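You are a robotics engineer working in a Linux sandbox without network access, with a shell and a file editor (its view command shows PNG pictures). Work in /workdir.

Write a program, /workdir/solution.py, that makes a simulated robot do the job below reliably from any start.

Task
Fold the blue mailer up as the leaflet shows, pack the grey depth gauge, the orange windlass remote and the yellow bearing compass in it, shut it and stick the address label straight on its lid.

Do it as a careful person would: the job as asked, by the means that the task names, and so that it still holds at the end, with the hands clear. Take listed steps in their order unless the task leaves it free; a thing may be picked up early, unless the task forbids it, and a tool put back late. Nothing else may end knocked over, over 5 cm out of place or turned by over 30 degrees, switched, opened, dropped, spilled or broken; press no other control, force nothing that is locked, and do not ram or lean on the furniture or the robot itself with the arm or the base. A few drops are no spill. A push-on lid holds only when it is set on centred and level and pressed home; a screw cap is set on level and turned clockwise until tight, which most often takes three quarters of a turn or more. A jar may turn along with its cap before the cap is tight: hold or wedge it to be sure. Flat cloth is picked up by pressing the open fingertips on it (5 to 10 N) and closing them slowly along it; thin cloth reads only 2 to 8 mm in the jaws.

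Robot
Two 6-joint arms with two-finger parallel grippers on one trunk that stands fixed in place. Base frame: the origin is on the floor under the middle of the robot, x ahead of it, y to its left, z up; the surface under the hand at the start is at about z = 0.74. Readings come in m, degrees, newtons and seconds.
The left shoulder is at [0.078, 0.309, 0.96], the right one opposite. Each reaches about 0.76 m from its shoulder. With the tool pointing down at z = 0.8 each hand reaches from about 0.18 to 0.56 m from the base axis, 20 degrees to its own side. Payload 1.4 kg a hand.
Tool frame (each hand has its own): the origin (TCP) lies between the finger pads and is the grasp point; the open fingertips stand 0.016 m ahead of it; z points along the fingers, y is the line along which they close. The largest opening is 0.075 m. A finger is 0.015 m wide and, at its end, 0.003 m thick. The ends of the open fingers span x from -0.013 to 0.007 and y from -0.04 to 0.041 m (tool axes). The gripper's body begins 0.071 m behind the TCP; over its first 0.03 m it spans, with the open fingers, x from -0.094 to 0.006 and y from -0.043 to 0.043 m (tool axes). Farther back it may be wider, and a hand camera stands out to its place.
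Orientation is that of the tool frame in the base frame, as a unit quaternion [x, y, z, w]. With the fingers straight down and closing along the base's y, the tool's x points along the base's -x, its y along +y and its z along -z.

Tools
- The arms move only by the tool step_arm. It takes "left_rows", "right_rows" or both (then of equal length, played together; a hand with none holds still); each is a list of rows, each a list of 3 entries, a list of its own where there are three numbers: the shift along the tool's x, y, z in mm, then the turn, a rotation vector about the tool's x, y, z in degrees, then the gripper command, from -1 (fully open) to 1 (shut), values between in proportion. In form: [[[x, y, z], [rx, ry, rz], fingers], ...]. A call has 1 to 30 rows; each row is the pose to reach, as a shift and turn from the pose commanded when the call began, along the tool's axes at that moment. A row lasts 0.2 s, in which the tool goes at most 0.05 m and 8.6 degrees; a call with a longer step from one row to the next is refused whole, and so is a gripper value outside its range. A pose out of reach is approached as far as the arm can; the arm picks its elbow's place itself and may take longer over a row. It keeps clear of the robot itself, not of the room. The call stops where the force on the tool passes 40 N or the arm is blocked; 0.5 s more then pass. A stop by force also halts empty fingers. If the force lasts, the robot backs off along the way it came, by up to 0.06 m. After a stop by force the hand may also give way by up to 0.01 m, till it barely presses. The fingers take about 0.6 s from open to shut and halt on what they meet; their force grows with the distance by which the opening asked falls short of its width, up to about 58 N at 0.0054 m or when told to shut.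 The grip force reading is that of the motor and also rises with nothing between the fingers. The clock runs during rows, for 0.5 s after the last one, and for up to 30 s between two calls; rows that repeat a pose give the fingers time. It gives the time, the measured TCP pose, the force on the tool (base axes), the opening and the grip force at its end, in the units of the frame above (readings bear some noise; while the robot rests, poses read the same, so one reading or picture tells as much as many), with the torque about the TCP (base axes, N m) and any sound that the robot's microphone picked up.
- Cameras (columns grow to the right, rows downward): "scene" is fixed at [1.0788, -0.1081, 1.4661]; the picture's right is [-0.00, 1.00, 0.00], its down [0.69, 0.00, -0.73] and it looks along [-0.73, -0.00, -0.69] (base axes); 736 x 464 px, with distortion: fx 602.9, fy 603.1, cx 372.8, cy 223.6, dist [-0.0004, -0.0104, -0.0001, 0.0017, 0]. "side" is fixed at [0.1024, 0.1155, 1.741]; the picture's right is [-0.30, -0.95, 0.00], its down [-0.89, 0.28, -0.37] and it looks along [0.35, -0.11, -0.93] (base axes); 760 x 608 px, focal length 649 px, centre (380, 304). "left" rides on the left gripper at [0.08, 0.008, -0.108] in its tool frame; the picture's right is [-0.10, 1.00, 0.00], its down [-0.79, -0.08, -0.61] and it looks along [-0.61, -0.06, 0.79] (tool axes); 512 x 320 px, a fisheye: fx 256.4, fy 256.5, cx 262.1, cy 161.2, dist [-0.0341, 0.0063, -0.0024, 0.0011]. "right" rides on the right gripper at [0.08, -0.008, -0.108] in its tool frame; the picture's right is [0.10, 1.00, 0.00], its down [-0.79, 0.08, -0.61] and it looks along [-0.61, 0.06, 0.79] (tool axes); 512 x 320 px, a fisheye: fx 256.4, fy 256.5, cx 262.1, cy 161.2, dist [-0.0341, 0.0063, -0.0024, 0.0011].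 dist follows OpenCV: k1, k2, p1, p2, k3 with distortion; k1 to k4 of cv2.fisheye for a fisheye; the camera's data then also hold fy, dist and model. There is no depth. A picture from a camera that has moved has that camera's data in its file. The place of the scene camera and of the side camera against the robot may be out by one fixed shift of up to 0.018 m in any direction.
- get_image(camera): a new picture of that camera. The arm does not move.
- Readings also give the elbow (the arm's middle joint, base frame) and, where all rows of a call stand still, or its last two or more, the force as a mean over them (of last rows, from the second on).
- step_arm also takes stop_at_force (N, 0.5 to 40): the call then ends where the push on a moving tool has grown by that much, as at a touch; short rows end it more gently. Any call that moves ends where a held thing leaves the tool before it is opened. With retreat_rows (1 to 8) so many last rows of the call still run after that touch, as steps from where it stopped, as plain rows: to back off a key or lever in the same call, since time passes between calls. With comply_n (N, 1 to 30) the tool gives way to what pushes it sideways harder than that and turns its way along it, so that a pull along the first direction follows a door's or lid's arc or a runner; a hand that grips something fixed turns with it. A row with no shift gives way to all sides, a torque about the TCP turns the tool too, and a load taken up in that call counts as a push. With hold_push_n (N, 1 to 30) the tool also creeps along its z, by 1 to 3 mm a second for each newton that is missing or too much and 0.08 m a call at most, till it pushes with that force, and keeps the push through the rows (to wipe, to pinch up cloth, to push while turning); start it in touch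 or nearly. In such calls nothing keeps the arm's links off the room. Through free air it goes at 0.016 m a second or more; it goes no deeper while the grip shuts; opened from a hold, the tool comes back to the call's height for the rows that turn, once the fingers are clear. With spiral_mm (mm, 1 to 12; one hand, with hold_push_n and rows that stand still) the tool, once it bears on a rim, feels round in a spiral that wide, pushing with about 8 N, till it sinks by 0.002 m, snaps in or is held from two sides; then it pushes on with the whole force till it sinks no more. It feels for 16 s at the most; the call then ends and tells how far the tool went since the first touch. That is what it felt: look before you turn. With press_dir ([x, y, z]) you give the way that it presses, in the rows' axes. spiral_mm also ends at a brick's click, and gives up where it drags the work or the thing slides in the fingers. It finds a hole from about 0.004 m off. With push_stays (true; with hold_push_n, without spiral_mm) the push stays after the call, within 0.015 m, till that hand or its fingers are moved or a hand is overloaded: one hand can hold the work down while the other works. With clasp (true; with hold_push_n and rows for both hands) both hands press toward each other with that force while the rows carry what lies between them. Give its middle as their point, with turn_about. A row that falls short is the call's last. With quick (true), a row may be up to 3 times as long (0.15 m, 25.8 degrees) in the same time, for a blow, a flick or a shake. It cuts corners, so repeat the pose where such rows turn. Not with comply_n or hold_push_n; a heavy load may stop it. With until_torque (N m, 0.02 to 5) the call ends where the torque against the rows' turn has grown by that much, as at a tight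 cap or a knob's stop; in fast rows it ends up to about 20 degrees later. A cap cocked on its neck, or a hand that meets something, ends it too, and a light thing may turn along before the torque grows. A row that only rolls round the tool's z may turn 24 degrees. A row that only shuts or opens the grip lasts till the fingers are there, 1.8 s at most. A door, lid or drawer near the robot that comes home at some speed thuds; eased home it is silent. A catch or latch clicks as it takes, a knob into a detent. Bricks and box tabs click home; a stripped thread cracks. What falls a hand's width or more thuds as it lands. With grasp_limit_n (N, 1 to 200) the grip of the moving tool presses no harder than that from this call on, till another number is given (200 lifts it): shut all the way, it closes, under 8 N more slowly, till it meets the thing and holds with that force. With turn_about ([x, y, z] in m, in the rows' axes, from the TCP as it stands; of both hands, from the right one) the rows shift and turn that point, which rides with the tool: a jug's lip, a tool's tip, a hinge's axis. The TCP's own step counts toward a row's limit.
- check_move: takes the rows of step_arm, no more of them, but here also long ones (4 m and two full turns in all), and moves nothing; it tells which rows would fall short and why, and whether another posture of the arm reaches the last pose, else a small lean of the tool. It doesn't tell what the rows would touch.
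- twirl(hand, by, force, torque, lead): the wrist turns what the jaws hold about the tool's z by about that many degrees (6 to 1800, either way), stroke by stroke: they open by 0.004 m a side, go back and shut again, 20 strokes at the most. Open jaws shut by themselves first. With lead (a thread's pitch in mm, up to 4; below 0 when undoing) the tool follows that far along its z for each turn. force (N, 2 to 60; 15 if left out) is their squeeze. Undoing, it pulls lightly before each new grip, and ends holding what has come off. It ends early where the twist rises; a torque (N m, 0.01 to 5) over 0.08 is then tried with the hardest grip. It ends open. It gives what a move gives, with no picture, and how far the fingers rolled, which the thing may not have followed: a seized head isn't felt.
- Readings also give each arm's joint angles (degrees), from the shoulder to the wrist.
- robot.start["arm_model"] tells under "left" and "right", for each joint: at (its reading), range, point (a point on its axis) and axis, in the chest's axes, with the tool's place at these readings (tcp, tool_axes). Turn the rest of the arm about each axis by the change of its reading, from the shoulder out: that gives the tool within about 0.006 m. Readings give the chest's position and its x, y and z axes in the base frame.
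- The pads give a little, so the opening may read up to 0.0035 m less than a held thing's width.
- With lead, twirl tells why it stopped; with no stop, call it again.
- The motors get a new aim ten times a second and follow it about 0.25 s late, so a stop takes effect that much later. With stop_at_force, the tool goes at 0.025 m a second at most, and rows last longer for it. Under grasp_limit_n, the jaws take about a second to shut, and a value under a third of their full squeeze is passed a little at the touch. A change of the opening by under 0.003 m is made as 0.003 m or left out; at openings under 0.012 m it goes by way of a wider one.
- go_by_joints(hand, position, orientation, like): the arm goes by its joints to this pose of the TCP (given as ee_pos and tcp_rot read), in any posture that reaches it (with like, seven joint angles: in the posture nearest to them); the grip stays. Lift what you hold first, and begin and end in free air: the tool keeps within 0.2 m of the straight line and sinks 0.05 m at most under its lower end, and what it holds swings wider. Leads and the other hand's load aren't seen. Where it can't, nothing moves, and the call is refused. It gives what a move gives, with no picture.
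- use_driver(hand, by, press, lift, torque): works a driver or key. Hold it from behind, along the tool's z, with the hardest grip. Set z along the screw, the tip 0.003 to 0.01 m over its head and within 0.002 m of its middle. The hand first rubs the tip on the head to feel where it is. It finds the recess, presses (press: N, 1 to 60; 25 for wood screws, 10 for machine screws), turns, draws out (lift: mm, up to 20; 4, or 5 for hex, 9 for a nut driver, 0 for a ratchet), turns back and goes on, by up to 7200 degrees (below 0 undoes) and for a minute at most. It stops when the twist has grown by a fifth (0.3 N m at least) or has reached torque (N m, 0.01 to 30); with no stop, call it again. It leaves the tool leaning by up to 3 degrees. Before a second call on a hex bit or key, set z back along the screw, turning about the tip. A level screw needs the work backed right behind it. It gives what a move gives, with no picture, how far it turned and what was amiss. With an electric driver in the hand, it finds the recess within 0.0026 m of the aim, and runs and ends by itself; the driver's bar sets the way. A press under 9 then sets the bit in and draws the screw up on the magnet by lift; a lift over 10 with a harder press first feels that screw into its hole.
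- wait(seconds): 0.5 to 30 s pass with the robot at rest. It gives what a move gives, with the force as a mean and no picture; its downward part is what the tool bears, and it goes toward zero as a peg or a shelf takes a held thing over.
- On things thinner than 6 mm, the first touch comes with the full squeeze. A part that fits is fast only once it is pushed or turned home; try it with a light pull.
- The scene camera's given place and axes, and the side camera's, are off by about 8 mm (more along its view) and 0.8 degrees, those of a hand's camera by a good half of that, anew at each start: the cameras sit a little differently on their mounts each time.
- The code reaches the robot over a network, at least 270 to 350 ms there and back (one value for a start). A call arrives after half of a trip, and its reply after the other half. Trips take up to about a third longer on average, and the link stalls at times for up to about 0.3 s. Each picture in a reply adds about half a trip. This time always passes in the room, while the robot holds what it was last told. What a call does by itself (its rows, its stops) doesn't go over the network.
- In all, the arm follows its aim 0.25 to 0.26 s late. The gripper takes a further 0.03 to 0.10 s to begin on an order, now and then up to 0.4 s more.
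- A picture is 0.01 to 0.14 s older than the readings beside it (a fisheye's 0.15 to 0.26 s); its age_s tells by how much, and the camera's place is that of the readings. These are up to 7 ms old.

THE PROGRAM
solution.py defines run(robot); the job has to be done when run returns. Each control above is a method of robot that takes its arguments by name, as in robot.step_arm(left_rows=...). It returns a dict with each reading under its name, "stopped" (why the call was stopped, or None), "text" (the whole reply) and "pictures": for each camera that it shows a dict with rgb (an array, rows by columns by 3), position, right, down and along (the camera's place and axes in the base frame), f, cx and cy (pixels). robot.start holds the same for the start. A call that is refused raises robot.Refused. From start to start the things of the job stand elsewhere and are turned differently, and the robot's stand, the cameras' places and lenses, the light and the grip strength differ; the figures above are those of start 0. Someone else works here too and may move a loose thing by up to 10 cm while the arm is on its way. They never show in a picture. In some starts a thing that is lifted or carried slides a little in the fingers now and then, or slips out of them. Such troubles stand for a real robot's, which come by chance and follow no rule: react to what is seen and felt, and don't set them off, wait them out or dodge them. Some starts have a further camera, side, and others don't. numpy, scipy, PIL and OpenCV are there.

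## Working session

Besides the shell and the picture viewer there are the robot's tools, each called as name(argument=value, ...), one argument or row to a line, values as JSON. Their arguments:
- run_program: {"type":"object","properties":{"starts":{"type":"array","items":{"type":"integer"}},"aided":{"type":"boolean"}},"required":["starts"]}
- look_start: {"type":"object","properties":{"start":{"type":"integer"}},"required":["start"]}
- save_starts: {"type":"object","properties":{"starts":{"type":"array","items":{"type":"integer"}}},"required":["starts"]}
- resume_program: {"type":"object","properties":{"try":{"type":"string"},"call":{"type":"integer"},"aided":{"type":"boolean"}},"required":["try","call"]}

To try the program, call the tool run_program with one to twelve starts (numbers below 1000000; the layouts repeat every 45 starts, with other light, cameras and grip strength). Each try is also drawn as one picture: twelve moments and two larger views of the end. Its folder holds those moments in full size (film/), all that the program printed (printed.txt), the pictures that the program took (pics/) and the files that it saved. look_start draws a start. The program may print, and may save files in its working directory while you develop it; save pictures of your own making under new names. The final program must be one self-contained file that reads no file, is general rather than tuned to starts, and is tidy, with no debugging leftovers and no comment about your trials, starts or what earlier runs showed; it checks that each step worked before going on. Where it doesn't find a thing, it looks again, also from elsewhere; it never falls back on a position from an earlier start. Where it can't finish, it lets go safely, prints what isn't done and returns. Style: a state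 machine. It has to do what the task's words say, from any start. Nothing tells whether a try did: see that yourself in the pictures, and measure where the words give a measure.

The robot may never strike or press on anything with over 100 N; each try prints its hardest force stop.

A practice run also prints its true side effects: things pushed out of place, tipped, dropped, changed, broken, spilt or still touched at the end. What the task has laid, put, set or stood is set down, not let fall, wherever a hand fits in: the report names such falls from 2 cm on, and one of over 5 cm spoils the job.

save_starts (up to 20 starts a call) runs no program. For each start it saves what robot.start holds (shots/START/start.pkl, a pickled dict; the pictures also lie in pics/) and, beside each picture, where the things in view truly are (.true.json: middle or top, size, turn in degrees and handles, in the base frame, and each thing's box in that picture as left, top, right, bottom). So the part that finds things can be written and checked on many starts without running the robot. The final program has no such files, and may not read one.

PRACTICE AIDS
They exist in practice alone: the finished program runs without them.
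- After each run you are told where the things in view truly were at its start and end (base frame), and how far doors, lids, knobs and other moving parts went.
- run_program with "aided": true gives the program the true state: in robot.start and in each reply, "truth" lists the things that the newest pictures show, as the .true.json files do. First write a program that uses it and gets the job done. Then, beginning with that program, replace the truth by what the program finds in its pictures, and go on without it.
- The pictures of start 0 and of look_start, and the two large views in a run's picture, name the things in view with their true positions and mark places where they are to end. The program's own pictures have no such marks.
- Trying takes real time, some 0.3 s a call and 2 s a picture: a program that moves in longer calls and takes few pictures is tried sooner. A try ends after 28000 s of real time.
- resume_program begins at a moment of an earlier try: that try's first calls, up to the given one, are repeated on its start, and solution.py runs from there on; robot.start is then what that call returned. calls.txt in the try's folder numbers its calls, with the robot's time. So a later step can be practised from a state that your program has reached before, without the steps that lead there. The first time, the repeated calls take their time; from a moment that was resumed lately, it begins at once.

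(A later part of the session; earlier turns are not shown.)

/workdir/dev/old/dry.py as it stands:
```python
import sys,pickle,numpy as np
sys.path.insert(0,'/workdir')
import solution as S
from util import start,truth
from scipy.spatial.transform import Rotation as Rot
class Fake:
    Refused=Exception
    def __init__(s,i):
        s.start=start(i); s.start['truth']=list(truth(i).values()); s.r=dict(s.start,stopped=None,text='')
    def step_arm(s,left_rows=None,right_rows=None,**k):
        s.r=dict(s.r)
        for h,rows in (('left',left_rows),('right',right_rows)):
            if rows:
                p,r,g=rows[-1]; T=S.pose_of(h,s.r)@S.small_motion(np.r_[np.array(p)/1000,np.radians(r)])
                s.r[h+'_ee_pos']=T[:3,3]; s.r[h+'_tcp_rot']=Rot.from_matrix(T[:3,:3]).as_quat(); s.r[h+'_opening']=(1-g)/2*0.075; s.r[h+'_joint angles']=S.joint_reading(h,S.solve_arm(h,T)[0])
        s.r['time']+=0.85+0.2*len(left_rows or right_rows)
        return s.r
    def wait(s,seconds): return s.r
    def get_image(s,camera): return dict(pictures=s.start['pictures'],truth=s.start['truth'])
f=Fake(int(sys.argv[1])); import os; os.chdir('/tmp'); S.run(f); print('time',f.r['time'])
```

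```bash
cd /workdir/runs; nproc; for r in 086_start*; do echo $r $(stat -c %y $r/pics/$(ls $r/pics | head -1) | cut -c12-19) $(stat -c %y $r/solution.py | cut -c12-19) $(stat -c %y $r/film.png | cut -c12-19) $(ls 086_start${r##*start}/pics | grep -c side); done; cat ../dev/p50_work.py; cat ../dev/rp.py; cat ../dev/mo.py
```

```text
2
086_start136 00:00:00 17:57:35 00:00:00 8
086_start137 00:00:00 17:57:34 00:00:00 8
086_start138 00:00:00 17:57:12 00:00:00 8
086_start139 00:00:00 17:57:32 00:00:00 10
086_start140 00:00:00 17:57:56 00:00:00 8
086_start141 00:00:00 17:57:13 00:00:00 8
086_start142 00:00:00 17:57:14 00:00:00 8
086_start143 00:00:00 17:57:58 00:00:00 8
086_start144 00:00:00 17:57:35 00:00:00 10
086_start145 00:00:00 17:57:55 00:00:00 8
086_start146 00:00:00 17:57:14 00:00:00 8
086_start147 00:00:00 17:57:59 00:00:00 8


# ---------------------------------------------------------------- moving about and watching the mailer

MOST_LAG = 0.145  # an arm that gives way farther than this under a load counts as blocked


def level_doubt(place, metres, degrees):
    return free_twists(place[:3, 3], (metres, metres, 0), (0, 0, degrees))


def merit(margins, liking):
    least = margins.min(-1)
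    return np.minimum(least, 0.9) + 0.3 * np.clip(margins, -3, 1.6).mean(-1) + liking * np.clip(least + 0.5, 0, 1)


class Manoeuvre:
    """Named lists of steps, and further margins and a liking by which to choose among such manoeuvres.

    snug is by how much less than the usual margin it may come near the card.
    """

    def __init__(self, margins=(), liking=0.0, snug=0.0, **parts):
        self.parts, self.margins, self.liking, self.snug = parts, margins, liking, snug

    def __getitem__(self, name):
        return self.parts[name]

    @property
    def steps(self):
        """The steps that are to be checked for room."""
        return [step for part in self.parts.values() for step in part if step.card is not None]


class Errand:
    """What a hand is to do: build makes the manoeuvre from numbers within bounds, for the things as then known."""

    def __init__(self, hand, build, bounds, numbers=None, margin=None):
        self.hand, self.build, self.bounds, self.numbers, self.margin = hand, build, bounds, numbers, margin

    def __call__(self):
        return self.build(*self.numbers)


class Workplace:
    """The robot, the room and the mailer as they are known, and the ways to move among them and look again."""

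    def __init__(self, robot):
        self.motion = Motion(robot)
        self.arms = self.motion.arms
        self.eyes = Eyes(self.motion)
        self.room = Room()
        self.random = np.random.default_rng(0)
        self.mailer = None
        self.locked = []  # the side walls whose tabs are home

    def posture(self, hand):
        arm = self.arms[hand]
        return Posture(arm, arm.joints_at(arm.goal), max(arm.opening, arm.grip), arm.load)

    def sweep(self, errand, around=None):
        """All the room that an arm takes on an errand, as one posture; or else only so much room around its fingers."""
        arm, steps = self.arms[errand.hand], errand().steps
        posture = Posture(arm, np.array([arm.true.solve(step.pose)[0] for step in steps]),
                          np.array([step.opening for step in steps]))
        keep = [0] if around else np.r_[0:len(FINGERS):3, len(FINGERS):posture.balls.shape[1]]
        posture.balls, posture.told = (balls[:, keep].reshape(-1, 4) + (0, 0, 0, around or 0) for balls in (posture.balls, posture.told))
        return posture

    def margins(self, hand, manoeuvre, other=None, moved=np.eye(4)):
        """[try, margin]: the least margins of a stack of manoeuvres, were they moved along with the mailer."""
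        arm, steps = self.arms[hand], [step.moved(moved) for step in manoeuvre.steps]
        solved = [arm.true.solve(step.pose) for step in steps]
        reach = np.min([np.minimum(joint_margin(joints) + 4, stretch - 3) for joints, stretch in solved], 0) / 10
        least = np.full(reach.shape + (6,), 2.0)
        least[:, 0] = reach
        near = reach >= min(0, np.median(reach))
        least[~near, 1:], moved = -3, np.broadcast_to(moved, reach.shape + (4, 4))[near]
        for step, (joints, _) in zip(steps, solved):
            load = step.yielding(arm.true.frames(joints))
            posture = Posture(arm, joints[near], np.broadcast_to(step.opening, reach.shape)[near], load[near])
            least[near] = np.minimum(least[near], self.room.margins(posture, step.card.frames(), other, step.touch, moved))
            if load.any():
                lag = size(arm.true.tool(joints + load)[..., :3, 3] - step.pose[..., :3, 3])
                least[:, 0] = np.minimum(least[:, 0], (MOST_LAG - lag) / 0.035)
                inside = step.at[..., 0] - abs(step.pose[..., 0, 1]) * step.opening / 2 - self.room.edge
                least[:, 4] = np.minimum(least[:, 4], np.where(step.force[..., 2] < -3, inside / 0.015, 2))
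        least[:, 5] += manoeuvre.snug
        return np.column_stack([least] + [np.broadcast_to(margin, reach.shape) for margin in manoeuvre.margins])

    def plan(self, errand, other=None):
        """The errand with its best numbers and its least margin; other is the posture to keep clear of."""
        def rate(tries):
            manoeuvre = errand.build(*tries.T)
            return merit(self.margins(errand.hand, manoeuvre, other), manoeuvre.liking)

        best = optimise(rate, *zip(*errand.bounds), self.random)[0]
        return Errand(errand.hand, errand.build, errand.bounds, best,
                      self.margins(errand.hand, errand.build(*best[:, None]), other).min())

    def travel(self, hand, pose, opening, held=None, settle=True):
        """Takes a hand through free air to a pose; held is what it carries, as balls in the tool's frame."""
        arm = self.arms[hand]
        if arm.adrift:
            self.motion.anchor(hand)
        if arm.grip > opening + 0.01:
            self.motion.move(hand, Step(arm.meant, opening))
        way, angle = apart(arm.meant, pose)
        if way > 0.12 or angle > 25:
            arm.seen = np.zeros(6)
        route = self.room.route(arm, arm.true.solve(pose)[0], max(opening, arm.opening), self.mailer.frames(),
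                                self.posture(OTHER[hand]), held)
        if route is None:
            raise Setback(f'no free way for the {hand} hand')
        self.motion.move(hand, [Step(arm.true.tool(joints), opening) for joints in route])
        if settle:
            self.motion.settle([hand])

    @staticmethod
    def berth(hand):
        """Where a hand waits, its camera toward the mailer."""
        return frame(leaning(-70 * SIDE[hand], 0, -10), (0.31, 0.36 * SIDE[hand], 0.97))

    def parked(self, hand):
        return Posture(self.arms[hand], self.arms[hand].true.solve(self.berth(hand))[0], OPEN)

    def park(self, hand):
        arm = self.arms[hand]
        if apart(arm.meant, self.berth(hand))[0] > 0.02:
            self.travel(hand, self.berth(hand), arm.grip if arm.grip > 0.005 else 0.02, settle=False)

    def gaze(self, hand, point, worth):
        """A view from where a hand's camera looks at a point, if there is room; worth rates the views that it could have."""
        arm, opening = self.arms[hand], 0.02
        yaw, about_x, about_y, distance, off = self.random.uniform((-180, -50, -50, 0.19, 12), (180, 50, 40, 0.36, 42), (2000, 5)).T
        rotation = leaning(yaw, about_x, about_y)
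        way = turned(rotation, turned(turn(Y, -off), Z))
        poses = tool_at(rotation, point - scaled(way, distance), CAMERA)
        margins = self.margins(hand, Manoeuvre(hover=[Step(poses, opening, card=self.mailer)]), self.posture(OTHER[hand])).min(1)
        poses = poses[(margins > 1.2) & (way[:, 2] < -0.4)][:50]
        if len(poses):
            ways = abs(arm.true.solve(poses)[0] - arm.joints).sum(1)
            best = np.argmax([worth(view) for view in self.eyes.imagine(hand, poses, opening)] * (1 - ways / 1500))
            self.travel(hand, poses[best], opening, settle=False)
        return self.eyes.view(hand)

    def behold(self, hand, point, bearing=-Z, radius=0.05):
        """A free view of what lies round a point, if it can be along the given bearing."""
        card, ring = self.mailer.frames(), point + 0.005 * Z + radius * np.vstack([turned(turn(Z, np.arange(0, 360, 45)), X), 0 * X])

        def worth(view):
            seen = view.shows(view.project(ring), 20) & ~view.hidden(ring) & (first_hits(card, view.eye, ring)[0] > 0.995)
            return (2 + unit(point - view.eye) @ bearing) * (0.1 + seen.mean())

        return self.gaze(hand, point, worth)

    def fast_panels(self):
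        """The panels that the finished walls hold in place."""
        return [name for side in self.locked for name in wall_parts(side) + ears_of(side) + ['front', 'back']]

    def look(self, views, metres=0.003, degrees=1.0, doubts=(), ranges=()):
        """Fits the mailer to the views. It is taken to be that near to where it was, and its folds within their doubts;
        but it may have been moved farther, and the folds that have ranges may be anywhere within them. Those that the
        edges do not pin down are left as expected, unless the silhouette belies that."""
        doubts = dict.fromkeys(NAMES[1:], 0.7) | dict.fromkeys(self.fast_panels(), 0.0) | dict.fromkeys(ranges, 7) | dict(doubts)

        def fitted(mailer, wider=1.0):
            return Fit(mailer, views, level_doubt(mailer.place, wider * metres, wider * degrees), doubts)

        fit = fitted(self.mailer)
        if fit.quality < 0.6:
            other = fitted(seek(views, self.mailer, 0.12, 40, {}, self.random), 2)
            fit = other if other.quality > fit.quality + 0.1 else fit

        def better(other):
            """Whether another fit matches clearly more edges and covers no less of the blue."""
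            return other.score > fit.score + 20 and np.diff(coverage(views, [fit.mailer, other.mailer]))[0] > -0.0002

        if len(ranges) > 1 and not all(fit.shows(name) for name in ranges):
            other = fitted(seek(views, fit.mailer, 0.003, 1, ranges, self.random))
            fit = other if better(other) else fit
        for name, (low, high) in dict(ranges).items():
            for angle in np.linspace(low + 4, high - 4, 2 + int((high - low) / 22)):
                if abs(angle - fit.mailer.folds[name]) > 9:
                    other = fitted(fit.mailer.folded({name: angle}))
                    if other.shows(name) and low - 5 < other.mailer.folds[name] < high + 5 and better(other):
                        fit = other
        if fit.quality < 0.35:
            raise Setback('the mailer is not where it was')
        self.eyes.learn(fit)
        expected = fit.mailer.folded({name: self.mailer.folds[name] for name in ranges if not fit.shows(name)})
        belied = bool(ranges) and np.diff(coverage(views, [expected, fit.mailer]))[0] > 0.003 * len(views)
        self.mailer = fit.mailer if belied else expected
        return fit

    def measure(self, hands, ranges):
        """Finds the angles of creases within their ranges, from further places where the first views do not tell."""
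        views = self.eyes.views(hands[0], 'scene')
        for attempt in range(2 + len(ranges)):
            fit = self.look(views, 0.005, 2, ranges=ranges)
            unclear = [name for name in ranges if not fit.shows(name)]
            if not unclear or attempt > len(ranges):
                return unclear
            name, frames = unclear[attempt % len(unclear)], self.mailer.frames()
            flap = Flap(self.mailer, name)
            views.append(self.gaze(hands[attempt % len(hands)], flap.point(flap.middle, flap.length / 2), lambda view: (
                insight(view, frames, name) * min(min(size(view.eye - old.eye), 0.15) for old in views))))

    def sights_of(self, hand, count):
        """Joint angles from which a hand's camera looks at the blank."""
        yaw, about_x, about_y, u, v, height = self.random.uniform(
            (-180, -45, -40, -0.08, -0.06, 0.18), (180, 45, 35, 0.16, 0.14, 0.3), (60 * count, 6)).T
        rotation = leaning(yaw, about_x, about_y)
        gaze = turned(rotation, (-0.61, 0, 0.79))
        eye = carry(self.mailer.place, vector(u, SIDE[hand] * v, 0)) + scaled(gaze, height / gaze[:, 2])
        joints, stretch = self.arms[hand].true.solve(tool_at(rotation, eye, CAMERA))
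        good = (gaze[:, 2] < -0.6) & (rotation[:, 2, 2] < -0.6) & (np.minimum(joint_margin(joints), stretch) > 8)
        return joints[good][:count]

    def next_sights(self, seen):
        """For both hands at once: the sights most unlike those so far that a straight move leads to."""
        card, choices = self.mailer.frames(), []
        starts = {hand: arm.joints_at(arm.goal) for hand, arm in self.arms.items()}
        for pair in zip(*(self.sights_of(hand, 400) for hand in SIDE)):
            ends = dict(zip(SIDE, pair))
            postures = {hand: Posture(self.arms[hand], np.linspace(starts[hand], ends[hand], 16), OPEN) for hand in SIDE}
            margins = np.min([self.room.margins(postures[hand], card, postures[OTHER[hand]])[:, 1:].min(1)
                              for hand in SIDE], 0)
            if margins[-1] > 1.6 and margins.min() > min(1.6, margins[0] - 0.1):
                novelty = sum(min([80.0] + [size(ends[hand] - old[hand]) for old in seen]) for hand in SIDE)
                choices.append((novelty - 0.25 * max(abs(ends[hand] - starts[hand]).sum() for hand in SIDE), ends))
                if len(choices) == 6:
                    break
        if not choices:
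            raise Setback('no free place to look at the blank from')
        return max(choices, key=lambda choice: choice[0])[1]

    def find_blank(self):
        """Finds the flat blank with the fixed cameras, and keeps the hands well away from what stands round it."""
        views = self.eyes.views(*self.eyes.fixed)
        place = search(views, BLANK, TABLE, 0.006, 4)[0]
        fit = Fit(Mailer(place), views, level_doubt(place, 0.012, 2.5), {})
        if fit.quality < 0.35:
            raise Setback('the flat mailer is not to be seen')
        self.mailer, middle = fit.mailer, on_table(spot_of(fit.mailer.place) * (1, 1, 0))
        self.room.add('leaflet', middle @ shift(0.32, 0, 0) @ LEAFLET_BOX, (0.1, 0.35, 0.16))
        self.room.add('board', middle, (0.5, 0.2, 0.015))
        self.room.add('basket', middle @ shift(0.15, 0.5, 0), (0.35, 0.32, 0.1))
        self.room.add('feeder', middle @ shift(0.15, -0.42, 0), (0.35, 0.26, 0.09))

    def calibrate(self):
        """Looks at the flat blank from many sides with both hands, to learn where the hands truly are."""
        before, seen, views = self.eyes.view('scene'), [], []
        for _ in range(8):
            seen.append(self.next_sights(seen))
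            try:
                self.motion.play({hand: [Step(arm.true.tool(seen[-1][hand]), OPEN)] * 2 for hand, arm in self.arms.items()},
                                 speed=0.035)
            except Setback:
                for hand in SIDE:
                    self.motion.anchor(hand)
            views += self.eyes.views(*SIDE)
        for hand in SIDE:
            self.park(hand)
        views += self.eyes.views(*self.eyes.fixed)
        first, after = Fit(self.mailer, [before], np.zeros((6, 0)), {}, rounds=11).views[0], copy.copy(self.eyes.last['scene'])
        after.pose, after.slack = first.pose, first.slack[:, :0]
        fit = Fit(self.mailer, [after], level_doubt(self.mailer.place, 0.02, 4), {}, rounds=11)
        way, angle = apart(self.mailer.place, fit.mailer.place)
        if len(fit.matched) > 30 and (way > 0.005 or angle > 1.5 or fit.quality < 0.35):
            raise Setback('the blank has moved')
        self.mailer = Mailer(self.eyes.calibrate(self.mailer.place, views + [before]))
# offline calibration of a final-build run from its own pictures
from lib import *
class Tape:
    truth={}; fresh={}; n=0
    def __init__(s,run,i):
        s.D='/workdir/runs/%s/pics/'%run; s.start=start(i); s.F={int(os.path.basename(f).split('_')[0]):f for f in glob.glob(s.D+'*.png') if not os.path.basename(f).startswith('000')}
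        s.start['pictures']={os.path.basename(f)[4:-4]:loadpic(f) for f in glob.glob(s.D+'000_*.png')}
    def get_image(s,camera): return dict(pictures={camera:s.pic})
def nominal_cam(j,h):
    S=start(0); a=Arm(h,S); return inverse(a.nominal.tool(a.reading))@View(S['pictures'][h]).pose
def see(j,n,opening=0.02):
    T=j.eyes.robot; f=T.F[n]; cam=f.split('_')[-1][:-4]; T.pic=loadpic(f)
    if cam in SIDE:
        a=j.arms[cam]; a.reading=a.nominal.solve(View(T.pic).pose@inverse(nominal_cam(j,cam)))[0]; a.goal=a.reading.copy(); a.opening=opening
    return j.eyes.view(cam)
def calibrated(run):
    T=Tape(run,0); j=Dev(T); N=sorted(T.F); fixed=len(j.eyes.fixed)
    views=[see(j,n) for n in N[:fixed]]; place=search(views,BLANK,TABLE,0.006,4)[0]; j.mailer=Fit(Mailer(place),views,level_doubt(place,0.012,2.5),{}).mailer
    before=see(j,N[fixed]); views=[see(j,n,OPEN) for n in N[fixed+1:fixed+17]]
    for h in SIDE: a=j.arms[h]; a.reading=a.true.solve(j.berth(h))[0]
    views+=[see(j,n) for n in N[fixed+17:2*fixed+17]]
    j.mailer=Mailer(j.eyes.calibrate(j.mailer.place,views+[before])); return j
# mo.py run a b [cols] : montage of pictures numbered a..b
from PIL import Image, ImageDraw
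import glob,sys
d='/workdir/runs/'+sys.argv[1]; num=lambda f:int(f.split('/')[-1].split('_')[0])
F=[f for f in sorted(glob.glob(d+'/pics/*.png'),key=num) if int(sys.argv[2])<=num(f)<=int(sys.argv[3])]
if len(sys.argv)>5: F=[f for f in F if any(c in f.split('/')[-1] for c in sys.argv[5].split(','))]
n=int(sys.argv[4]) if len(sys.argv)>4 else 4; W,H=480,302
im=Image.new('RGB',(n*W,-(-len(F)//n)*H))
for k,f in enumerate(F):
    a=Image.open(f).convert('RGB').resize((W,H)); ImageDraw.Draw(a).text((4,4),f.split('/')[-1],fill=(255,255,0)); im.paste(a,((k%n)*W,(k//n)*H))
im.save('/tmp/a.png'); print(len(F))
```

```bash
cd /workdir/dev; cat p45_eyes.py; cat lib.py; ls ../runs/086_start142/pics/*.png | tail -50 | xargs -n1 basename | tr '\n' ' '
```

```text
# ---------------------------------------------------------------- looking

def own_hand_mask(view, tool, opening):
    """Where a hand camera's picture shows the hand itself."""
    finger = np.array([(0.007, 0, 0.016), (0.007, 0.003, 0.016), (-0.005, 0, 0.016), (-0.005, 0.003, 0.016),
                       (0.007, 0.007, -0.018), (0.007, 0.022, -0.055), (0.007, 0.022, -0.068), (0.007, 0, -0.068),
                       (-0.05, 0, -0.033), (-0.094, 0, -0.05), (-0.094, 0, -0.068)]) + (0, opening / 2, 0)
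    palm = np.array([(x, y, z) for x in (-0.094, 0.008) for y in (-0.05, 0, 0.05) for z in (-0.062, -0.1)])
    mask = np.zeros(view.size[::-1], np.uint8)
    for part in (finger, finger * (1, -1, 1), palm):
        cv2.fillConvexPoly(mask, cv2.convexHull(view.project(carry(tool, part)).round().astype(np.int32)), 1)
    return cv2.dilate(mask, np.ones((7, 7), np.uint8))


def rim_mask(view):
    """The black corners of a fisheye's picture."""
    rim = cv2.morphologyEx((view.smooth.max(2) < 14).astype(np.uint8), cv2.MORPH_OPEN, np.ones((5, 5), np.uint8))
    rim[:, 70:-70] = 0
    return cv2.dilate(rim, np.ones((7, 7), np.uint8))


class Eyes:
    """Takes pictures with the cameras' corrected places, and calibrates the arms and cameras on the flat blank."""

    ERROR_DOUBT = np.array([(1, 1, 1, 3, 2.5, 2.5), (0, 0.05, 0.12, 0.2, 0.2, 0)])
    STAND_DOUBT = np.array([0.01, 0.008, 0.006, 0.01, 0.02, 0.001])
    MOUNT_DOUBT = np.array([0.004, 0.004, 0.008, 0.007, 0.007, 0.007])

    def __init__(self, motion):
        self.robot, self.arms = motion.robot, motion.arms
        self.fixed = {name: None for name in self.robot.start['pictures'] if name not in SIDE}
        self.calibrated, self.last = False, {}

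    def arms_before(self, camera):
        margin = (0, 0, 0, 0.008 if self.calibrated else 0.02)
        return np.vstack([arm_balls(arm.true.frames(arm.joints), arm.opening) + margin
                          for hand, arm in self.arms.items() if hand != camera])

    def views(self, *cameras):
        return [self.view(camera) for camera in cameras]

    def view(self, camera):
        view = self.last[camera] = View(self.robot.get_image(camera=camera)['pictures'][camera])
        view.camera, view.robot = camera, self.arms_before(camera)
        if camera in SIDE:
            arm = self.arms[camera]
            arm.seen = np.zeros(6)
            view.reading = arm.reading
            view.nominal = inverse(arm.nominal.tool(arm.reading)) @ view.pose
            view.pose = arm.pose @ view.nominal @ arm.mount
            view.mask = own_hand_mask(view, arm.pose, arm.opening) | rim_mask(view)
            view.slack = (joint_twists(arm.true.frames(arm.joints)).T * np.radians(SLACK) if self.calibrated
                          else free_twists(view.eye, 0.012, 3))
        elif self.fixed[camera] is None:
            view.slack = free_twists(view.eye, 0.008, 0.6)
        else:
            view.pose, view.slack = self.fixed[camera], free_twists(view.eye, 0.001, 0.1)
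        return view

    def imagine(self, hand, tools, opening):
        """The views, but for their pictures, that a hand's camera would have at these poses of the tool."""
        views, robot = [copy.copy(self.last[hand]) for _ in tools], self.arms_before(hand)
        for view, tool in zip(views, tools):
            view.pose, view.robot = tool @ view.nominal @ self.arms[hand].mount, robot
            view.mask = own_hand_mask(view, tool, opening) if view is views[0] else views[0].mask
        return views

    def learn(self, fit):
        """Keeps what a fit shows of where each hand is."""
        for k, view in enumerate(fit.views):
            if view.camera in SIDE and abs(view.reading - self.arms[view.camera].reading).max() < 0.5:
                self.arms[view.camera].seen = SLACK * fit.x[fit.part(2 + k)]

    def calibrate(self, place, views):
        """Finds the joints' errors, the cameras' places and the blank's place, which it returns."""
        sights, fits = [], [Fit(Mailer(place), [view], np.zeros((6, 0)), {}, rounds=11) for view in views]
        views = [fit.views[0] for fit in fits]
        for view, fit in zip(views, fits):
            if view.camera in SIDE and fit.quality > 0.5:
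                doubt = view.slack @ np.linalg.inv(fit.information[-6:, -6:] + np.eye(6)) @ view.slack.T
                frames = self.arms[view.camera].nominal.frames(view.reading)
                slack = joint_twists(frames).T * np.radians(SLACK)
                whiten = np.linalg.inv(np.linalg.cholesky(doubt + slack @ slack.T))
                sights.append((view, np.array([np.ones(6), gravity_torque(frames)]), whiten))

        def unpack(x):
            arms = {hand: (part[:12].reshape(2, 6) * self.ERROR_DOUBT + (0 * SAG, SAG),
                           Linkage(hand, small_motion(part[12:18] * self.STAND_DOUBT)),
                           small_motion(part[18:] * self.MOUNT_DOUBT))
                    for hand, part in zip(SIDE, x[3:].reshape(2, 24))}
            return place @ frame(turn(Z, x[2]), (0.01 * x[0], 0.01 * x[1], 0)) @ inverse(place), arms

        def misfits(x):
            moved, arms = unpack(x)
            rows = []
            for view, terms, whiten in sights:
                errors, linkage, mount = arms[view.camera]
                camera = linkage.tool(view.reading + (errors * terms).sum(0)) @ view.nominal @ mount
                seen = moved @ view.pose
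                off = rotvec(seen[:3, :3] @ camera[:3, :3].T)
                rows.append(whiten @ np.r_[seen[:3, 3] - camera[:3, 3] - cross(off, camera[:3, 3]), off])
            return np.array(rows)

        if len(sights) < 10:
            raise Setback('too few of the views show the blank')
        x, weights = np.zeros(51), np.ones((len(sights), 1))
        for _ in range(4):
            x = least_squares(lambda x: np.r_[(misfits(x) * weights).ravel(), x], x, max_nfev=6, x_scale=1.0).x
            sizes = np.sqrt((misfits(x) ** 2).mean(1))
            weights = 1 / np.sqrt(1 + (sizes[:, None] / 1.5) ** 4)
        good = [view.camera for (view, _, _), misfit in zip(sights, sizes) if misfit < 2]
        if min(good.count(hand) for hand in SIDE) < 5:
            raise Setback('the views of the blank do not agree')
        moved, arms = unpack(x)
        for hand, arm in self.arms.items():
            arm.errors, arm.true, arm.mount = arms[hand]
        for fit in sorted(fits, key=lambda fit: fit.score):
            if fit.views[0].camera in self.fixed:
                self.fixed[fit.views[0].camera] = moved @ fit.views[0].pose
        self.calibrated = True
        return moved @ place
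from util import *
import time
for f in sorted(glob.glob('/workdir/dev/p[0-7][0-9]_*.py'))+['/workdir/dev/x_dev.py']: exec(compile(open(f).read(),f,'exec'))
def true_mailer(T):
    m=[t for t in T if t['name']=='blue mailer'][0]
    return Mailer(frame(turn(Z,m['yaw']+90),(m['centre'][0],m['centre'][1],0.74)),{SHORT(t['name']):t['now'] for t in T if 'now' in t})
def overlay(view,mailer,scale=1,im=None):
    im=cv2.resize(view.rgb,None,fx=scale,fy=scale,interpolation=cv2.INTER_CUBIC) if im is None else im
    i,p,o,b=visible_edges(view,mailer.frames())
    for a,bb in zip((view.project(p)+0.5)*scale-0.5,b): cv2.circle(im,tuple(int(v) for v in a.round()),0 if scale<2 else 1,(255,0,255) if bb else (255,255,0),-1)
    return im
def tile(ims,n,name='a'):
    h=max(i.shape[0] for i in ims); w=max(i.shape[1] for i in ims)
    ims=[np.pad(i,((0,h-i.shape[0]),(0,w-i.shape[1]),(0,0))) for i in ims]
    while len(ims)%n: ims.append(0*ims[0])
    save(name,np.vstack([np.hstack(ims[j:j+n]) for j in range(0,len(ims),n)]))
def draw(steps,axes=(0,2),scale=1100,W=300,H=330,centre=(0.02,0.13),every=1):
    ims=[]
    for s in steps[::every]:
        if s.card is None: continue
        im=np.full((H,W,3),255,np.uint8); B=inverse(s.card.place)
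        px=lambda p:np.stack([(p[...,axes[0]]-centre[0])*scale+W/2,H/2-(p[...,axes[1]]-centre[1])*scale],-1).round().astype(np.int32)
        for n,m in zip(NAMES,s.card.frames()):
            o=PANELS[n][3]; cv2.polylines(im,[px(carry(B@m,vector(o[:,0],o[:,1],CARD/2)))],True,(0,0,255) if n in s.touch else(160,160,220),1)
        for b in moved_balls(B@s.pose,SHUT_HAND+scaled(JAW,s.opening)[...,None]*(0,.5,0,0)): cv2.circle(im,tuple(int(v) for v in px(b)),max(1,int(b[3]*scale)),(60,60,60),1)
        a=carry(B,s.at); cv2.line(im,tuple(int(v) for v in px(a)),tuple(int(v) for v in px(a+turned(B,s.force)*0.01)),(255,0,0),2)
        cv2.putText(im,'%.0f'%(1000*s.opening),(3,14),0,0.5,(0,0,0),1); ims.append(im)
    return ims
def folder(run): return sorted(glob.glob('/workdir/runs/%s*'%run),key=len)[0]
class Replay:
    start={}; truth={}; fresh={}; n=0
    def __init__(s,pics): s.pics=pics
    def get_image(s,camera): return dict(pictures={camera:s.pics[camera]})
def logs(run):
    L=pickle.load(open(folder(run)+'/log.pkl','rb'))
    F=sorted((f for f in glob.glob(folder(run)+'/pics/*.png') if not os.path.basename(f).startswith('000')),key=lambda f:int(os.path.basename(f).split('_')[0]))
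    G=[l for l in L if 'cam' in l]
    if len(F)!=len(G): print('pics',len(F),'log',len(G))
    for l,f in zip(G[::-1],F[::-1]): l['run']=run; l['file']=f
    return L
def picture(l): return l.get('pic') or loadpic(l['file'])
def replay(l):
    j=thaw(l['state'],Replay({l['cam']:picture(l)})); j.eyes.__dict__.setdefault('last',{}); return j,j.eyes.view(l['cam'])
def worst(j,h,M,n=3,other=None):
    a=j.arms[h]; R=[]
    for part,steps in M.parts.items():
        for k,s in enumerate(steps):
            if s.card is None: continue
            q=a.true.solve(s.pose)[0]; Q=Posture(a,q[None],np.array([s.opening]),s.yielding(a.true.frames(q))[None]); m=j.room.margins(Q,s.card.frames(),other,s.touch)[0]
            R.append((round(float(m.min()),2),part,k,m.round(1).tolist(),q.round().tolist()))
    for r in sorted(R)[:n]: print('   ',*r)

class Idle: start={}; truth={}; fresh={}; n=0
def load(run,n):
    L=pickle.load(open(folder(run)+'/log.pkl','rb')); l=[l for l in L if l['n']<=n][-1]; return thaw(l['state'],Idle())
212_left.png 213_scene.png 223_right.png 224_scene.png 235_right.png 236_scene.png 242_left.png 243_scene.png 247_right.png 248_scene.png 249_left.png 250_scene.png 256_left.png 257_scene.png 261_right.png 262_scene.png 263_left.png 264_scene.png 267_left.png 268_scene.png 273_left.png 274_scene.png 275_left.png 276_scene.png 278_left.png 279_scene.png 283_right.png 284_scene.png 285_left.png 286_scene.png 289_left.png 290_scene.png 294_right.png 295_scene.png 296_left.png 297_scene.png 301_left.png 302_scene.png 303_left.png 304_scene.png 306_left.png 307_scene.png 314_right.png 315_scene.png 327_right.png 328_scene.png 333_right.png 334_scene.png 335_left.png 336_scene.png 
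```

```bash
cd /workdir/dev; cat p30_fit.py; cat t125.py; sed -n 1,80p dry.py
```

```text
# ---------------------------------------------------------------- the mailer in pictures

def outline_samples(step=0.004):
    """Points on the panels' outlines: panel, place, outward normal, and whether the edge is a cut one."""
    polygons = [p[3].astype(np.float32) for p in PANELS.values()]
    rows = []
    for index, polygon in enumerate(polygons):
        for a, b in zip(polygon, np.roll(polygon, -1, 0)):
            length = float(np.linalg.norm(b - a))
            normal = np.array([b[1] - a[1], a[0] - b[0]]) / length
            count = max(1, int(length / step))
            for t in (np.arange(count) + 0.5) / count:
                u, v = a + t * (b - a)
                notch, tab = abs(v) < 0.012 and u < -0.12, abs(v) > 0.24 and 0.02 < abs(u) < 0.045
                beside = tuple(float(c) for c in (u, v) + normal * 0.0005)
                cut = all(cv2.pointPolygonTest(p, beside, False) < 0 for p in polygons)
                far = tuple(float(c) for c in (u, v) + normal * 0.005)
                slit = cut and any(cv2.pointPolygonTest(p, far, False) >= 0 for p in polygons)
                if not notch and not tab:
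                    rows.append((index, u, v, *normal, cut, slit))
    rows = np.array(rows)
    return rows[:, 0].astype(int), rows[:, 1:3], rows[:, 3:5], rows[:, 5] > 0, rows[:, 6] > 0


def carried_by():
    """[i, j]: whether panel i moves when the crease of panel j is folded."""
    table = np.zeros((len(NAMES), len(NAMES)), bool)
    for i, name in enumerate(NAMES):
        while name is not None:
            table[i, NAMES.index(name)] = True
            name = PANELS[name][0]
    return table


def outline_bounds():
    """For each panel the half planes (nx, ny, offset) that bound it."""
    bounds = np.zeros((len(NAMES), max(len(p[3]) for p in PANELS.values()), 3))
    for index, (_, _, _, outline) in enumerate(PANELS.values()):
        hull = cv2.convexHull(outline.astype(np.float32))[:, 0].astype(float)
        for k, (a, b) in enumerate(zip(hull, np.roll(hull, -1, 0))):
            normal = unit((b[1] - a[1], a[0] - b[0]))
            bounds[index, k] = *normal, normal @ a
    return bounds


SAMPLE_PANEL, SAMPLE_PLACE, SAMPLE_NORMAL, SAMPLE_CUT, SAMPLE_SLIT = outline_samples()
CARRIED, BOUNDS = carried_by(), outline_bounds()


def first_hits(frames, eye, points):
    """Where the rays through these points first meet a panel: the share of the way (inf for none), the panel."""
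    rotation, origin = frames[:, :3, :3], frames[:, :3, 3]
    start = np.einsum('pi,pij->pj', eye - origin, rotation)
    rays = (points - eye) @ rotation
    with np.errstate(divide='ignore', invalid='ignore'):
        share = (CARD / 2 - start[:, None, 2]) / rays[..., 2]
        place = start[:, None, :2] + share[..., None] * rays[..., :2]
        inside = (place @ BOUNDS[..., :2].transpose(0, 2, 1) <= BOUNDS[:, None, :, 2] + 1e-9).all(2)
    share = np.where(inside & (share > 0), share, np.inf)
    return share.min(0), share.argmin(0)


def visible_edges(view, frames):
    """Edge samples that the view should show: index, place, outward direction, and whether card lies behind."""
    m = frames[SAMPLE_PANEL]
    middle = np.einsum('nij,nj->ni', m[:, :3, :2], SAMPLE_PLACE) + m[:, :3, 2] * CARD / 2 + m[:, :3, 3]
    normal = np.einsum('nij,nj->ni', m[:, :3, :2], SAMPLE_NORMAL)
    face = m[:, :3, 2]
    distance = np.linalg.norm(middle - view.eye, axis=1)
    out = np.cross(np.cross(face, normal), middle - view.eye)
    out *= (np.sign((out * normal).sum(1) + 1e-12) / np.linalg.norm(out, axis=1))[:, None]
    facing = (face * (view.eye - middle)).sum(1) / distance
    corner = middle + scaled(face, np.sign(np.where(SAMPLE_CUT, facing, (face * out).sum(1))) * CARD / 2)
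    pixel = (distance / view.focal[0])[:, None]
    beyond, other = first_hits(frames, view.eye, corner + out * 3.5 * pixel)
    before = first_hits(frames, view.eye, middle - normal * 0.001)[0]
    clear = 1 - 0.004 / distance
    backed = np.isfinite(beyond)
    beside = np.where(SAMPLE_SLIT[:, None], normal * 0.005, out * 0.0007)
    slit = ~backed & np.isfinite(first_hits(frames, view.eye, middle + beside)[0])
    askew = abs((frames[other, :3, 2] * face).sum(1)) < 0.85
    keep = (~slit & (distance > 0.06) & (abs(facing) * 0.05 > 7 * pixel[:, 0]) & (before > clear) & (beyond > clear) & view.shows(view.project(corner), 5)
            & (~backed | (SAMPLE_CUT & askew & (beyond > 1 + 0.006 / distance))))
    index = np.flatnonzero(keep)
    index = index[~view.hidden(corner[index])]
    return index, corner[index], out[index], backed[index]


def find_edges(view, pixels, normals, reach, backed):
    """For each line across an edge: how far out the picture shows the edge (nan where it does not)."""
    spacing = np.maximum(reach / 16, 0.4)[:, None]
    steps = np.arange(-24, 25) * spacing
    lines = pixels[:, None] + steps[..., None] * normals[:, None]
    blue, light = view.sample(view.blueness, lines), view.sample(view.light, lines)
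    steps, inner, outer = steps[:, 7:-7], blue[:, :-14], blue[:, 14:]
    fall = (blue[:, 5:-9] - blue[:, 9:-5]) * ((inner > 0.12) & (outer < 0.6 * inner - 0.08))
    shade = abs(light[:, 5:-9] - light[:, 9:-5]) * ((inner > 0.12) & (outer > 0.12))
    strength = np.where(backed[:, None], shade, fall) * (abs(steps) <= reach[:, None] + spacing)
    strength *= view.shows(lines[:, 7:-7])
    best = np.clip((strength * (1 - 0.4 * (steps / reach[:, None]) ** 2)).argmax(1), 1, steps.shape[1] - 2)
    rows = np.arange(len(best))
    a, b, c = strength[rows, best - 1], strength[rows, best], strength[rows, best + 1]
    offset = steps[rows, best] + spacing[:, 0] * np.clip(0.5 * (a - c) / (a - 2 * b + c - 1e-9), -1, 1)
    return np.where((b > 0.06) & (b >= a) & (b >= c), offset, np.nan)


class Fit:
    """Moves the mailer, its folds and the cameras, each within its doubt, till the edges match the pictures."""

    def __init__(self, mailer, views, place_doubt, fold_doubt, rounds=9):
        self.start, self.views, self.place_doubt = mailer, [copy.copy(view) for view in views], place_doubt
        self.fold_doubt = np.array([fold_doubt.get(name, 0.0) for name in NAMES[1:]])
        self.start_poses = [view.pose for view in views]
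        self.bounds = np.cumsum([0, place_doubt.shape[1], len(self.fold_doubt)] + [v.slack.shape[1] for v in views])
        self.x = np.zeros(self.bounds[-1])
        self.mailer = mailer
        for k in range(rounds):
            self.improve(3 * 0.6 ** k if k < rounds - 2 else 0)

    def part(self, k):
        return slice(self.bounds[k], self.bounds[k + 1])

    def measure(self, k, frames, width):
        """Rows of the linear problem for one view."""
        view = self.views[k]
        index, points, out, backed = visible_edges(view, frames)
        if not len(index):
            return np.zeros((0, len(self.x))), *np.zeros((4, 0))
        pixels = view.project(points)
        slope = np.stack([view.project(points + a * 1e-5) - pixels for a in (X, Y, Z)], 2) * 1e5
        along = np.einsum('nij,nj->ni', slope, np.cross(out, points - view.eye))
        normals = along[:, ::-1] * (1, -1) / np.linalg.norm(along, axis=1)[:, None]
        normals *= np.sign(np.einsum('ni,nij,nj->n', normals, slope, out))[:, None]
        pull = np.einsum('ni,nij->nj', normals, slope)
        lever = np.c_[pull, np.cross(points, pull)]
        creases = twist(carry(frames, CREASE_POINTS), turned(frames, CREASE_AXES))
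        rows = np.zeros((len(index), len(self.x)))
        rows[:, self.part(0)] = lever @ self.place_doubt
        rows[:, self.part(1)] = (lever @ creases.T * CARRIED[SAMPLE_PANEL[index]])[:, 1:] * np.radians(self.fold_doubt)
        rows[:, self.part(2 + k)] = -lever @ view.slack
        reach = np.clip(width * np.linalg.norm(rows, axis=1), 2.5, 45)
        noise = np.hypot(0.4, 0.0005 * np.linalg.norm(pull, axis=1)) * np.where(backed, 1.7, 1)
        return rows, find_edges(view, pixels, normals, reach, backed), np.maximum(noise, reach / 5), index, backed

    def improve(self, width):
        frames = self.mailer.frames()
        parts = [self.measure(k, frames, width) for k in range(len(self.views))]
        rows, offsets, noise, index, backed = (np.concatenate(column) for column in zip(*parts))
        found = np.isfinite(offsets)
        self.telling = abs(rows[:, self.part(1)]) > 0.08 * self.fold_doubt
        rows, offsets, noise = rows[found], offsets[found], noise[found]
        step = np.zeros(len(self.x))
        for scale in (3, 2, 1.5, 1.2, 1):
            weight = 0.25 / noise ** 2 / (1 + ((offsets - rows @ step) / (scale * noise)) ** 2)
            self.information = (rows.T * weight) @ rows
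            step = np.linalg.solve(self.information + np.eye(len(step)), (rows.T * weight) @ offsets - self.x)
        self.x += step
        self.spread = np.sqrt(np.diag(np.linalg.inv(self.information + np.eye(len(step)))))
        matched = np.zeros(len(found), bool)
        matched[found] = abs(offsets - rows @ step) < 2 * noise
        self.panel, self.matched, self.backed = SAMPLE_PANEL[index.astype(int)], matched, backed > 0
        folds = np.array(list(self.start.folds.values())) + self.x[self.part(1)] * self.fold_doubt
        self.mailer = Mailer(twisted(self.start.place, self.place_doubt @ self.x[self.part(0)]), zip(NAMES[1:], folds))
        for k, view in enumerate(self.views):
            view.pose = twisted(self.start_poses[k], view.slack @ self.x[self.part(2 + k)])

    @property
    def quality(self):
        """The share of the expected outline that the pictures show where it should be."""
        return self.matched[~self.backed].sum() / max(30, (~self.backed).sum())

    @property
    def score(self):
        return (np.where(self.matched, 1, -1) * np.where(self.backed, 0.5, 1)).sum()

    def shows(self, name):
        """Whether the pictures pin down the angle of a crease."""
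        k = NAMES.index(name) - 1
        own = self.matched[self.telling[:, k]]
        return own.sum() >= max(12, 0.55 * len(own)) and self.spread[self.part(1)][k] * self.fold_doubt[k] < 1.4


def insight(view, frames, name):
    """How much a view would tell of the angle of a crease."""
    k = NAMES.index(name)
    index, points, out, backed = visible_edges(view, frames)
    own = CARRIED[SAMPLE_PANEL[index], k]
    motion = cross(turned(frames[k], CREASE_AXES[k]), points - carry(frames[k], CREASE_POINTS[k]))
    rates = np.minimum(abs((motion * out).sum(1)) / size(points - view.eye), 0.15)
    return (rates ** 2 * np.where(backed, 0.25, 1))[own].sum() * min(1.0, (~own & ~backed).sum() / 100)


def panel_loops():
    """The panels' outlines with their long sides cut up, for lenses that bend them: panel and place of each point."""
    rows = [(index, *(a + t * (b - a)), CARD / 2) for index, (_, _, _, outline) in enumerate(PANELS.values())
            for a, b in zip(outline, np.roll(outline, -1, 0)) for t in np.arange(0, 1, 1 / math.ceil(size(b - a) / 0.05))]
    rows = np.array(rows)
    return rows[:, 0].astype(int), rows[:, 1:]


LOOP_PANEL, LOOP_PLACE = panel_loops()


def coverage(views, mailers):
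    """For each of the mailers: by how much its silhouettes in the views cover more blue than other colours."""
    points = np.array([carry(mailer.frames()[LOOP_PANEL], LOOP_PLACE) for mailer in mailers])
    scores, cuts = np.zeros(len(mailers)), np.flatnonzero(np.diff(LOOP_PANEL)) + 1
    for view in views:
        evidence = cv2.resize(view.evidence(['blue'], ['wood', 'green', 'grey', 'dark', 'white']), None, fx=1 / 3, fy=1 / 3,
                              interpolation=cv2.INTER_AREA)
        area = (3 * max(size(points.mean((0, 1)) - view.eye), 0.2) / view.focal[0]) ** 2
        for k, pixels in enumerate(np.clip((view.project(points) - 1) / 3, -3000, 3000)):
            mask = np.zeros(evidence.shape, np.uint8)
            for loop in np.split((8 * pixels).astype(np.int32), cuts):
                cv2.fillPoly(mask, [loop], 1, shift=3)
            scores[k] += area * evidence[mask > 0].sum()
    return scores


def seek(views, mailer, metres, degrees, ranges, random):
    """The mailer, moved so far at the most and with folds within their ranges, that best covers the blue."""
    def guess(x, y, yaw, *folds):
        return Mailer(mailer.place @ frame(turn(Z, yaw), (x, y, 0)), mailer.folds | dict(zip(ranges, folds)))

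    bounds = [(-metres, metres)] * 2 + [(-degrees, degrees)] + list(ranges.values())
    best = optimise(lambda tries: coverage(views, [guess(*row) for row in tries]), *zip(*bounds), random, 90, 9)[0]
    return guess(*best)
import sys; L=eval(sys.argv[1]); sys.argv=sys.argv[:1]
from dry import *
class T(Dry):
    def survey(j):
        Dry.survey(j); B=j.places['board']; names=list(ITEMS); name=names[2 if j.i==39 else 0]
        j.mailer=Mailer(on_table((.37,min(B[1,3]-.25,0),0)),{n:90. for n in NAMES[1:] if 'wing' not in n and n not in('lid','tuck')}|{'front':88,'back':88.5,'left top':80,'right top':80,'left inner':100,'right inner':100}); j.locked=list(SIDE)
        j.packed=[n for n in names if n!=name]
        for n in j.packed: j.room.remove(n)
        if j.i==39: j.note(name,frame(np.eye(3),(.138,.075,TABLE)))
        if MOVED: j.note(name,frame(turn(Z,-110),(.698,.148,BOARD_TOP)))
        return 'lock the walls'
for i in L:
    MOVED=i>100; I[0]=i%100; t=time.time(); OUT[0]=open('/tmp/dry%d.txt'%i,'w'); j,state,sets=drive(Nobody(i%100),cls=T,until='fold the lid flaps',patience=3); print(i,state,sets,'%.0fs'%(time.time()-t),flush=True)
from lib import *
import multiprocessing as mp, sys
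TH=pickle.load(open('things.pkl','rb')); PEEK=False
class Nobody:
    dry=1
    class Refused(Exception): pass
    def __init__(s,i): s.start=start(i)
def order(s,tool,**k):
    s.robot.n+=1; s.reply=dict(s.reply,stopped=None,text='')
    for h,a in s.arms.items():
        if tool=='step_arm' and h+'_rows' in k:
            a.reading=a.goal.copy(); j=s.robot.job
            a.opening=max(a.grip,a.opening if j.carrier==h and a.grip==0 and j.item else 0)
            if k.get('rate')==1.5: s.clicks+=1
Motion.order=order
_play=Motion.play
def play(s,paths,**k):
    _play(s,paths,**k)
    for h,p in paths.items():
        if p[-1].told!=p[-1].opening: s.arms[h].opening=float(p[-1].opening)
    if k.get('grasp_limit_n')==6: s.clicks+=1
Motion.play=play
class F:
    quality=1
    def shows(s,n): return True
class Dry(Dev):
    def survey(j):
        i=j.i=I[0]; T=truth(i); B,m,L,q,c=TH[i]
        j.mailer=Mailer(on_table((*T['blue mailer']['centre'][:2],T['blue mailer']['yaw']+90))); j.eyes.calibrated=True
        for h in SIDE:
            v=j.eyes.last[h]=View(j.eyes.robot.start['pictures'][h]); v.camera=h; v.nominal=inverse(j.arms[h].nominal.tool(j.arms[h].reading))@v.pose
        j.eyes.view=lambda c:j.eyes.imagine(c,[j.arms[c].pose],0.02)[0] if c in SIDE else None
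        if i in(3,16,21): L=frame(np.eye(3),({3:.69,16:.635,21:.635}[i],-.05,TABLE))
        j.note('board',B); j.note('leaflet',L); t=T['address label']; j.note('label',frame(turn(Z,t['yaw']+90),(*t['centre'][:2],FEEDER_TOP)))
        for n in ITEMS: j.note(n,frame(turn(Z,T[n]['yaw']),(*T[n]['centre'][:2],BOARD_TOP)))
        j.room.edge=pickle.load(open('edges.pkl','rb'))[i]; P('edge',j.room.edge)
        j.wish=vector(0.385,min(B[1,3]-0.34,-0.06),5)
        if len(sys.argv)>3:
            j.mailer=Mailer(on_table((.37,min(B[1,3]-.25,0),0)),{n:90. for n in NAMES[1:] if 'wing' not in n and n not in('lid','tuck')}|{'front':88,'back':88.5,'left top':80,'right top':80,'left inner':100,'right inner':100}); j.locked=list(SIDE); return 'lock the walls'
        return 'crease the flaps'
    def look(j,views,*a,**k): f=F(); f.views=views; return f
    def sight(j,name,views): j.note(name,j.places[name]); return True
    def check_grip(j,*a): return True
    def check_lid(j): j.unsure={}
    def grasp(j,hand,steps,force=25,thinnest=0): Job.grasp(j,hand,steps,force,-1)
refine=lambda views,shape,place,*a,**k:(place,1)
freeze=lambda j:None
I=[0]; OUT=[None]
def P(*a): LINES.append(' '.join(str(x) for x in a)); print(LINES[-1],file=OUT[0],flush=True)
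import lib; lib.P=P; lib.refine=refine; lib.freeze=freeze; lib.PEEK=False
def one(i):
    I[0]=i; LINES.clear(); t=time.process_time(); OUT[0]=open('/workdir/dev/dry/%d.txt'%i,'w')
    j,state,sets=drive(Nobody(i),cls=Dry,until=sys.argv[2] if len(sys.argv)>2 else 'done',patience=5)
    return '%d %s calls %d slides %d cpu %.0f %s'%(i,state,j.motion.robot.n,sum('slide True' in l for l in LINES),time.process_time()-t,sets)
if __name__=='__main__':
    with mp.Pool(2) as pool:
        for r in pool.imap(one,eval(sys.argv[1])): print(r,flush=True)
```

```bash
cd /workdir/runs; for n in 064 065 066 067 068 069 070 071 072 073 074 075 076 077 078 079 080 081 082 083 084 085 086; do set -- ${n}_*; echo $n $# $(stat -c %y $1/solution.py | cut -c9-19) $(wc -l < $1/calls.txt); done; cd ../dev; python3 mo.py 086_start142 256 336 5 left,right,scene
```

```text
064 1 28 19:05:00 648
065 1 28 19:57:07 1026
066 1 28 21:04:49 937
067 1 28 21:56:12 1880
068 1 28 22:21:40 26
069 1 28 22:24:48 1009
070 12 28 22:47:21 910
071 12 29 01:46:11 1099
072 12 29 03:29:24 1056
073 2 29 04:58:48 102
074 2 29 05:03:01 179
075 12 29 05:19:25 947
076 12 29 08:02:33 1076
077 2 29 09:28:46 1036
078 12 29 10:54:12 1017
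079 1 29 12:33:55 521
080 1 29 12:56:55 870
081 1 29 13:33:40 1088
082 12 29 14:27:13 963
083 1 29 16:34:03 645
084 1 29 17:06:49 753
085 1 29 17:21:28 563
086 12 29 17:57:35 905
38
```

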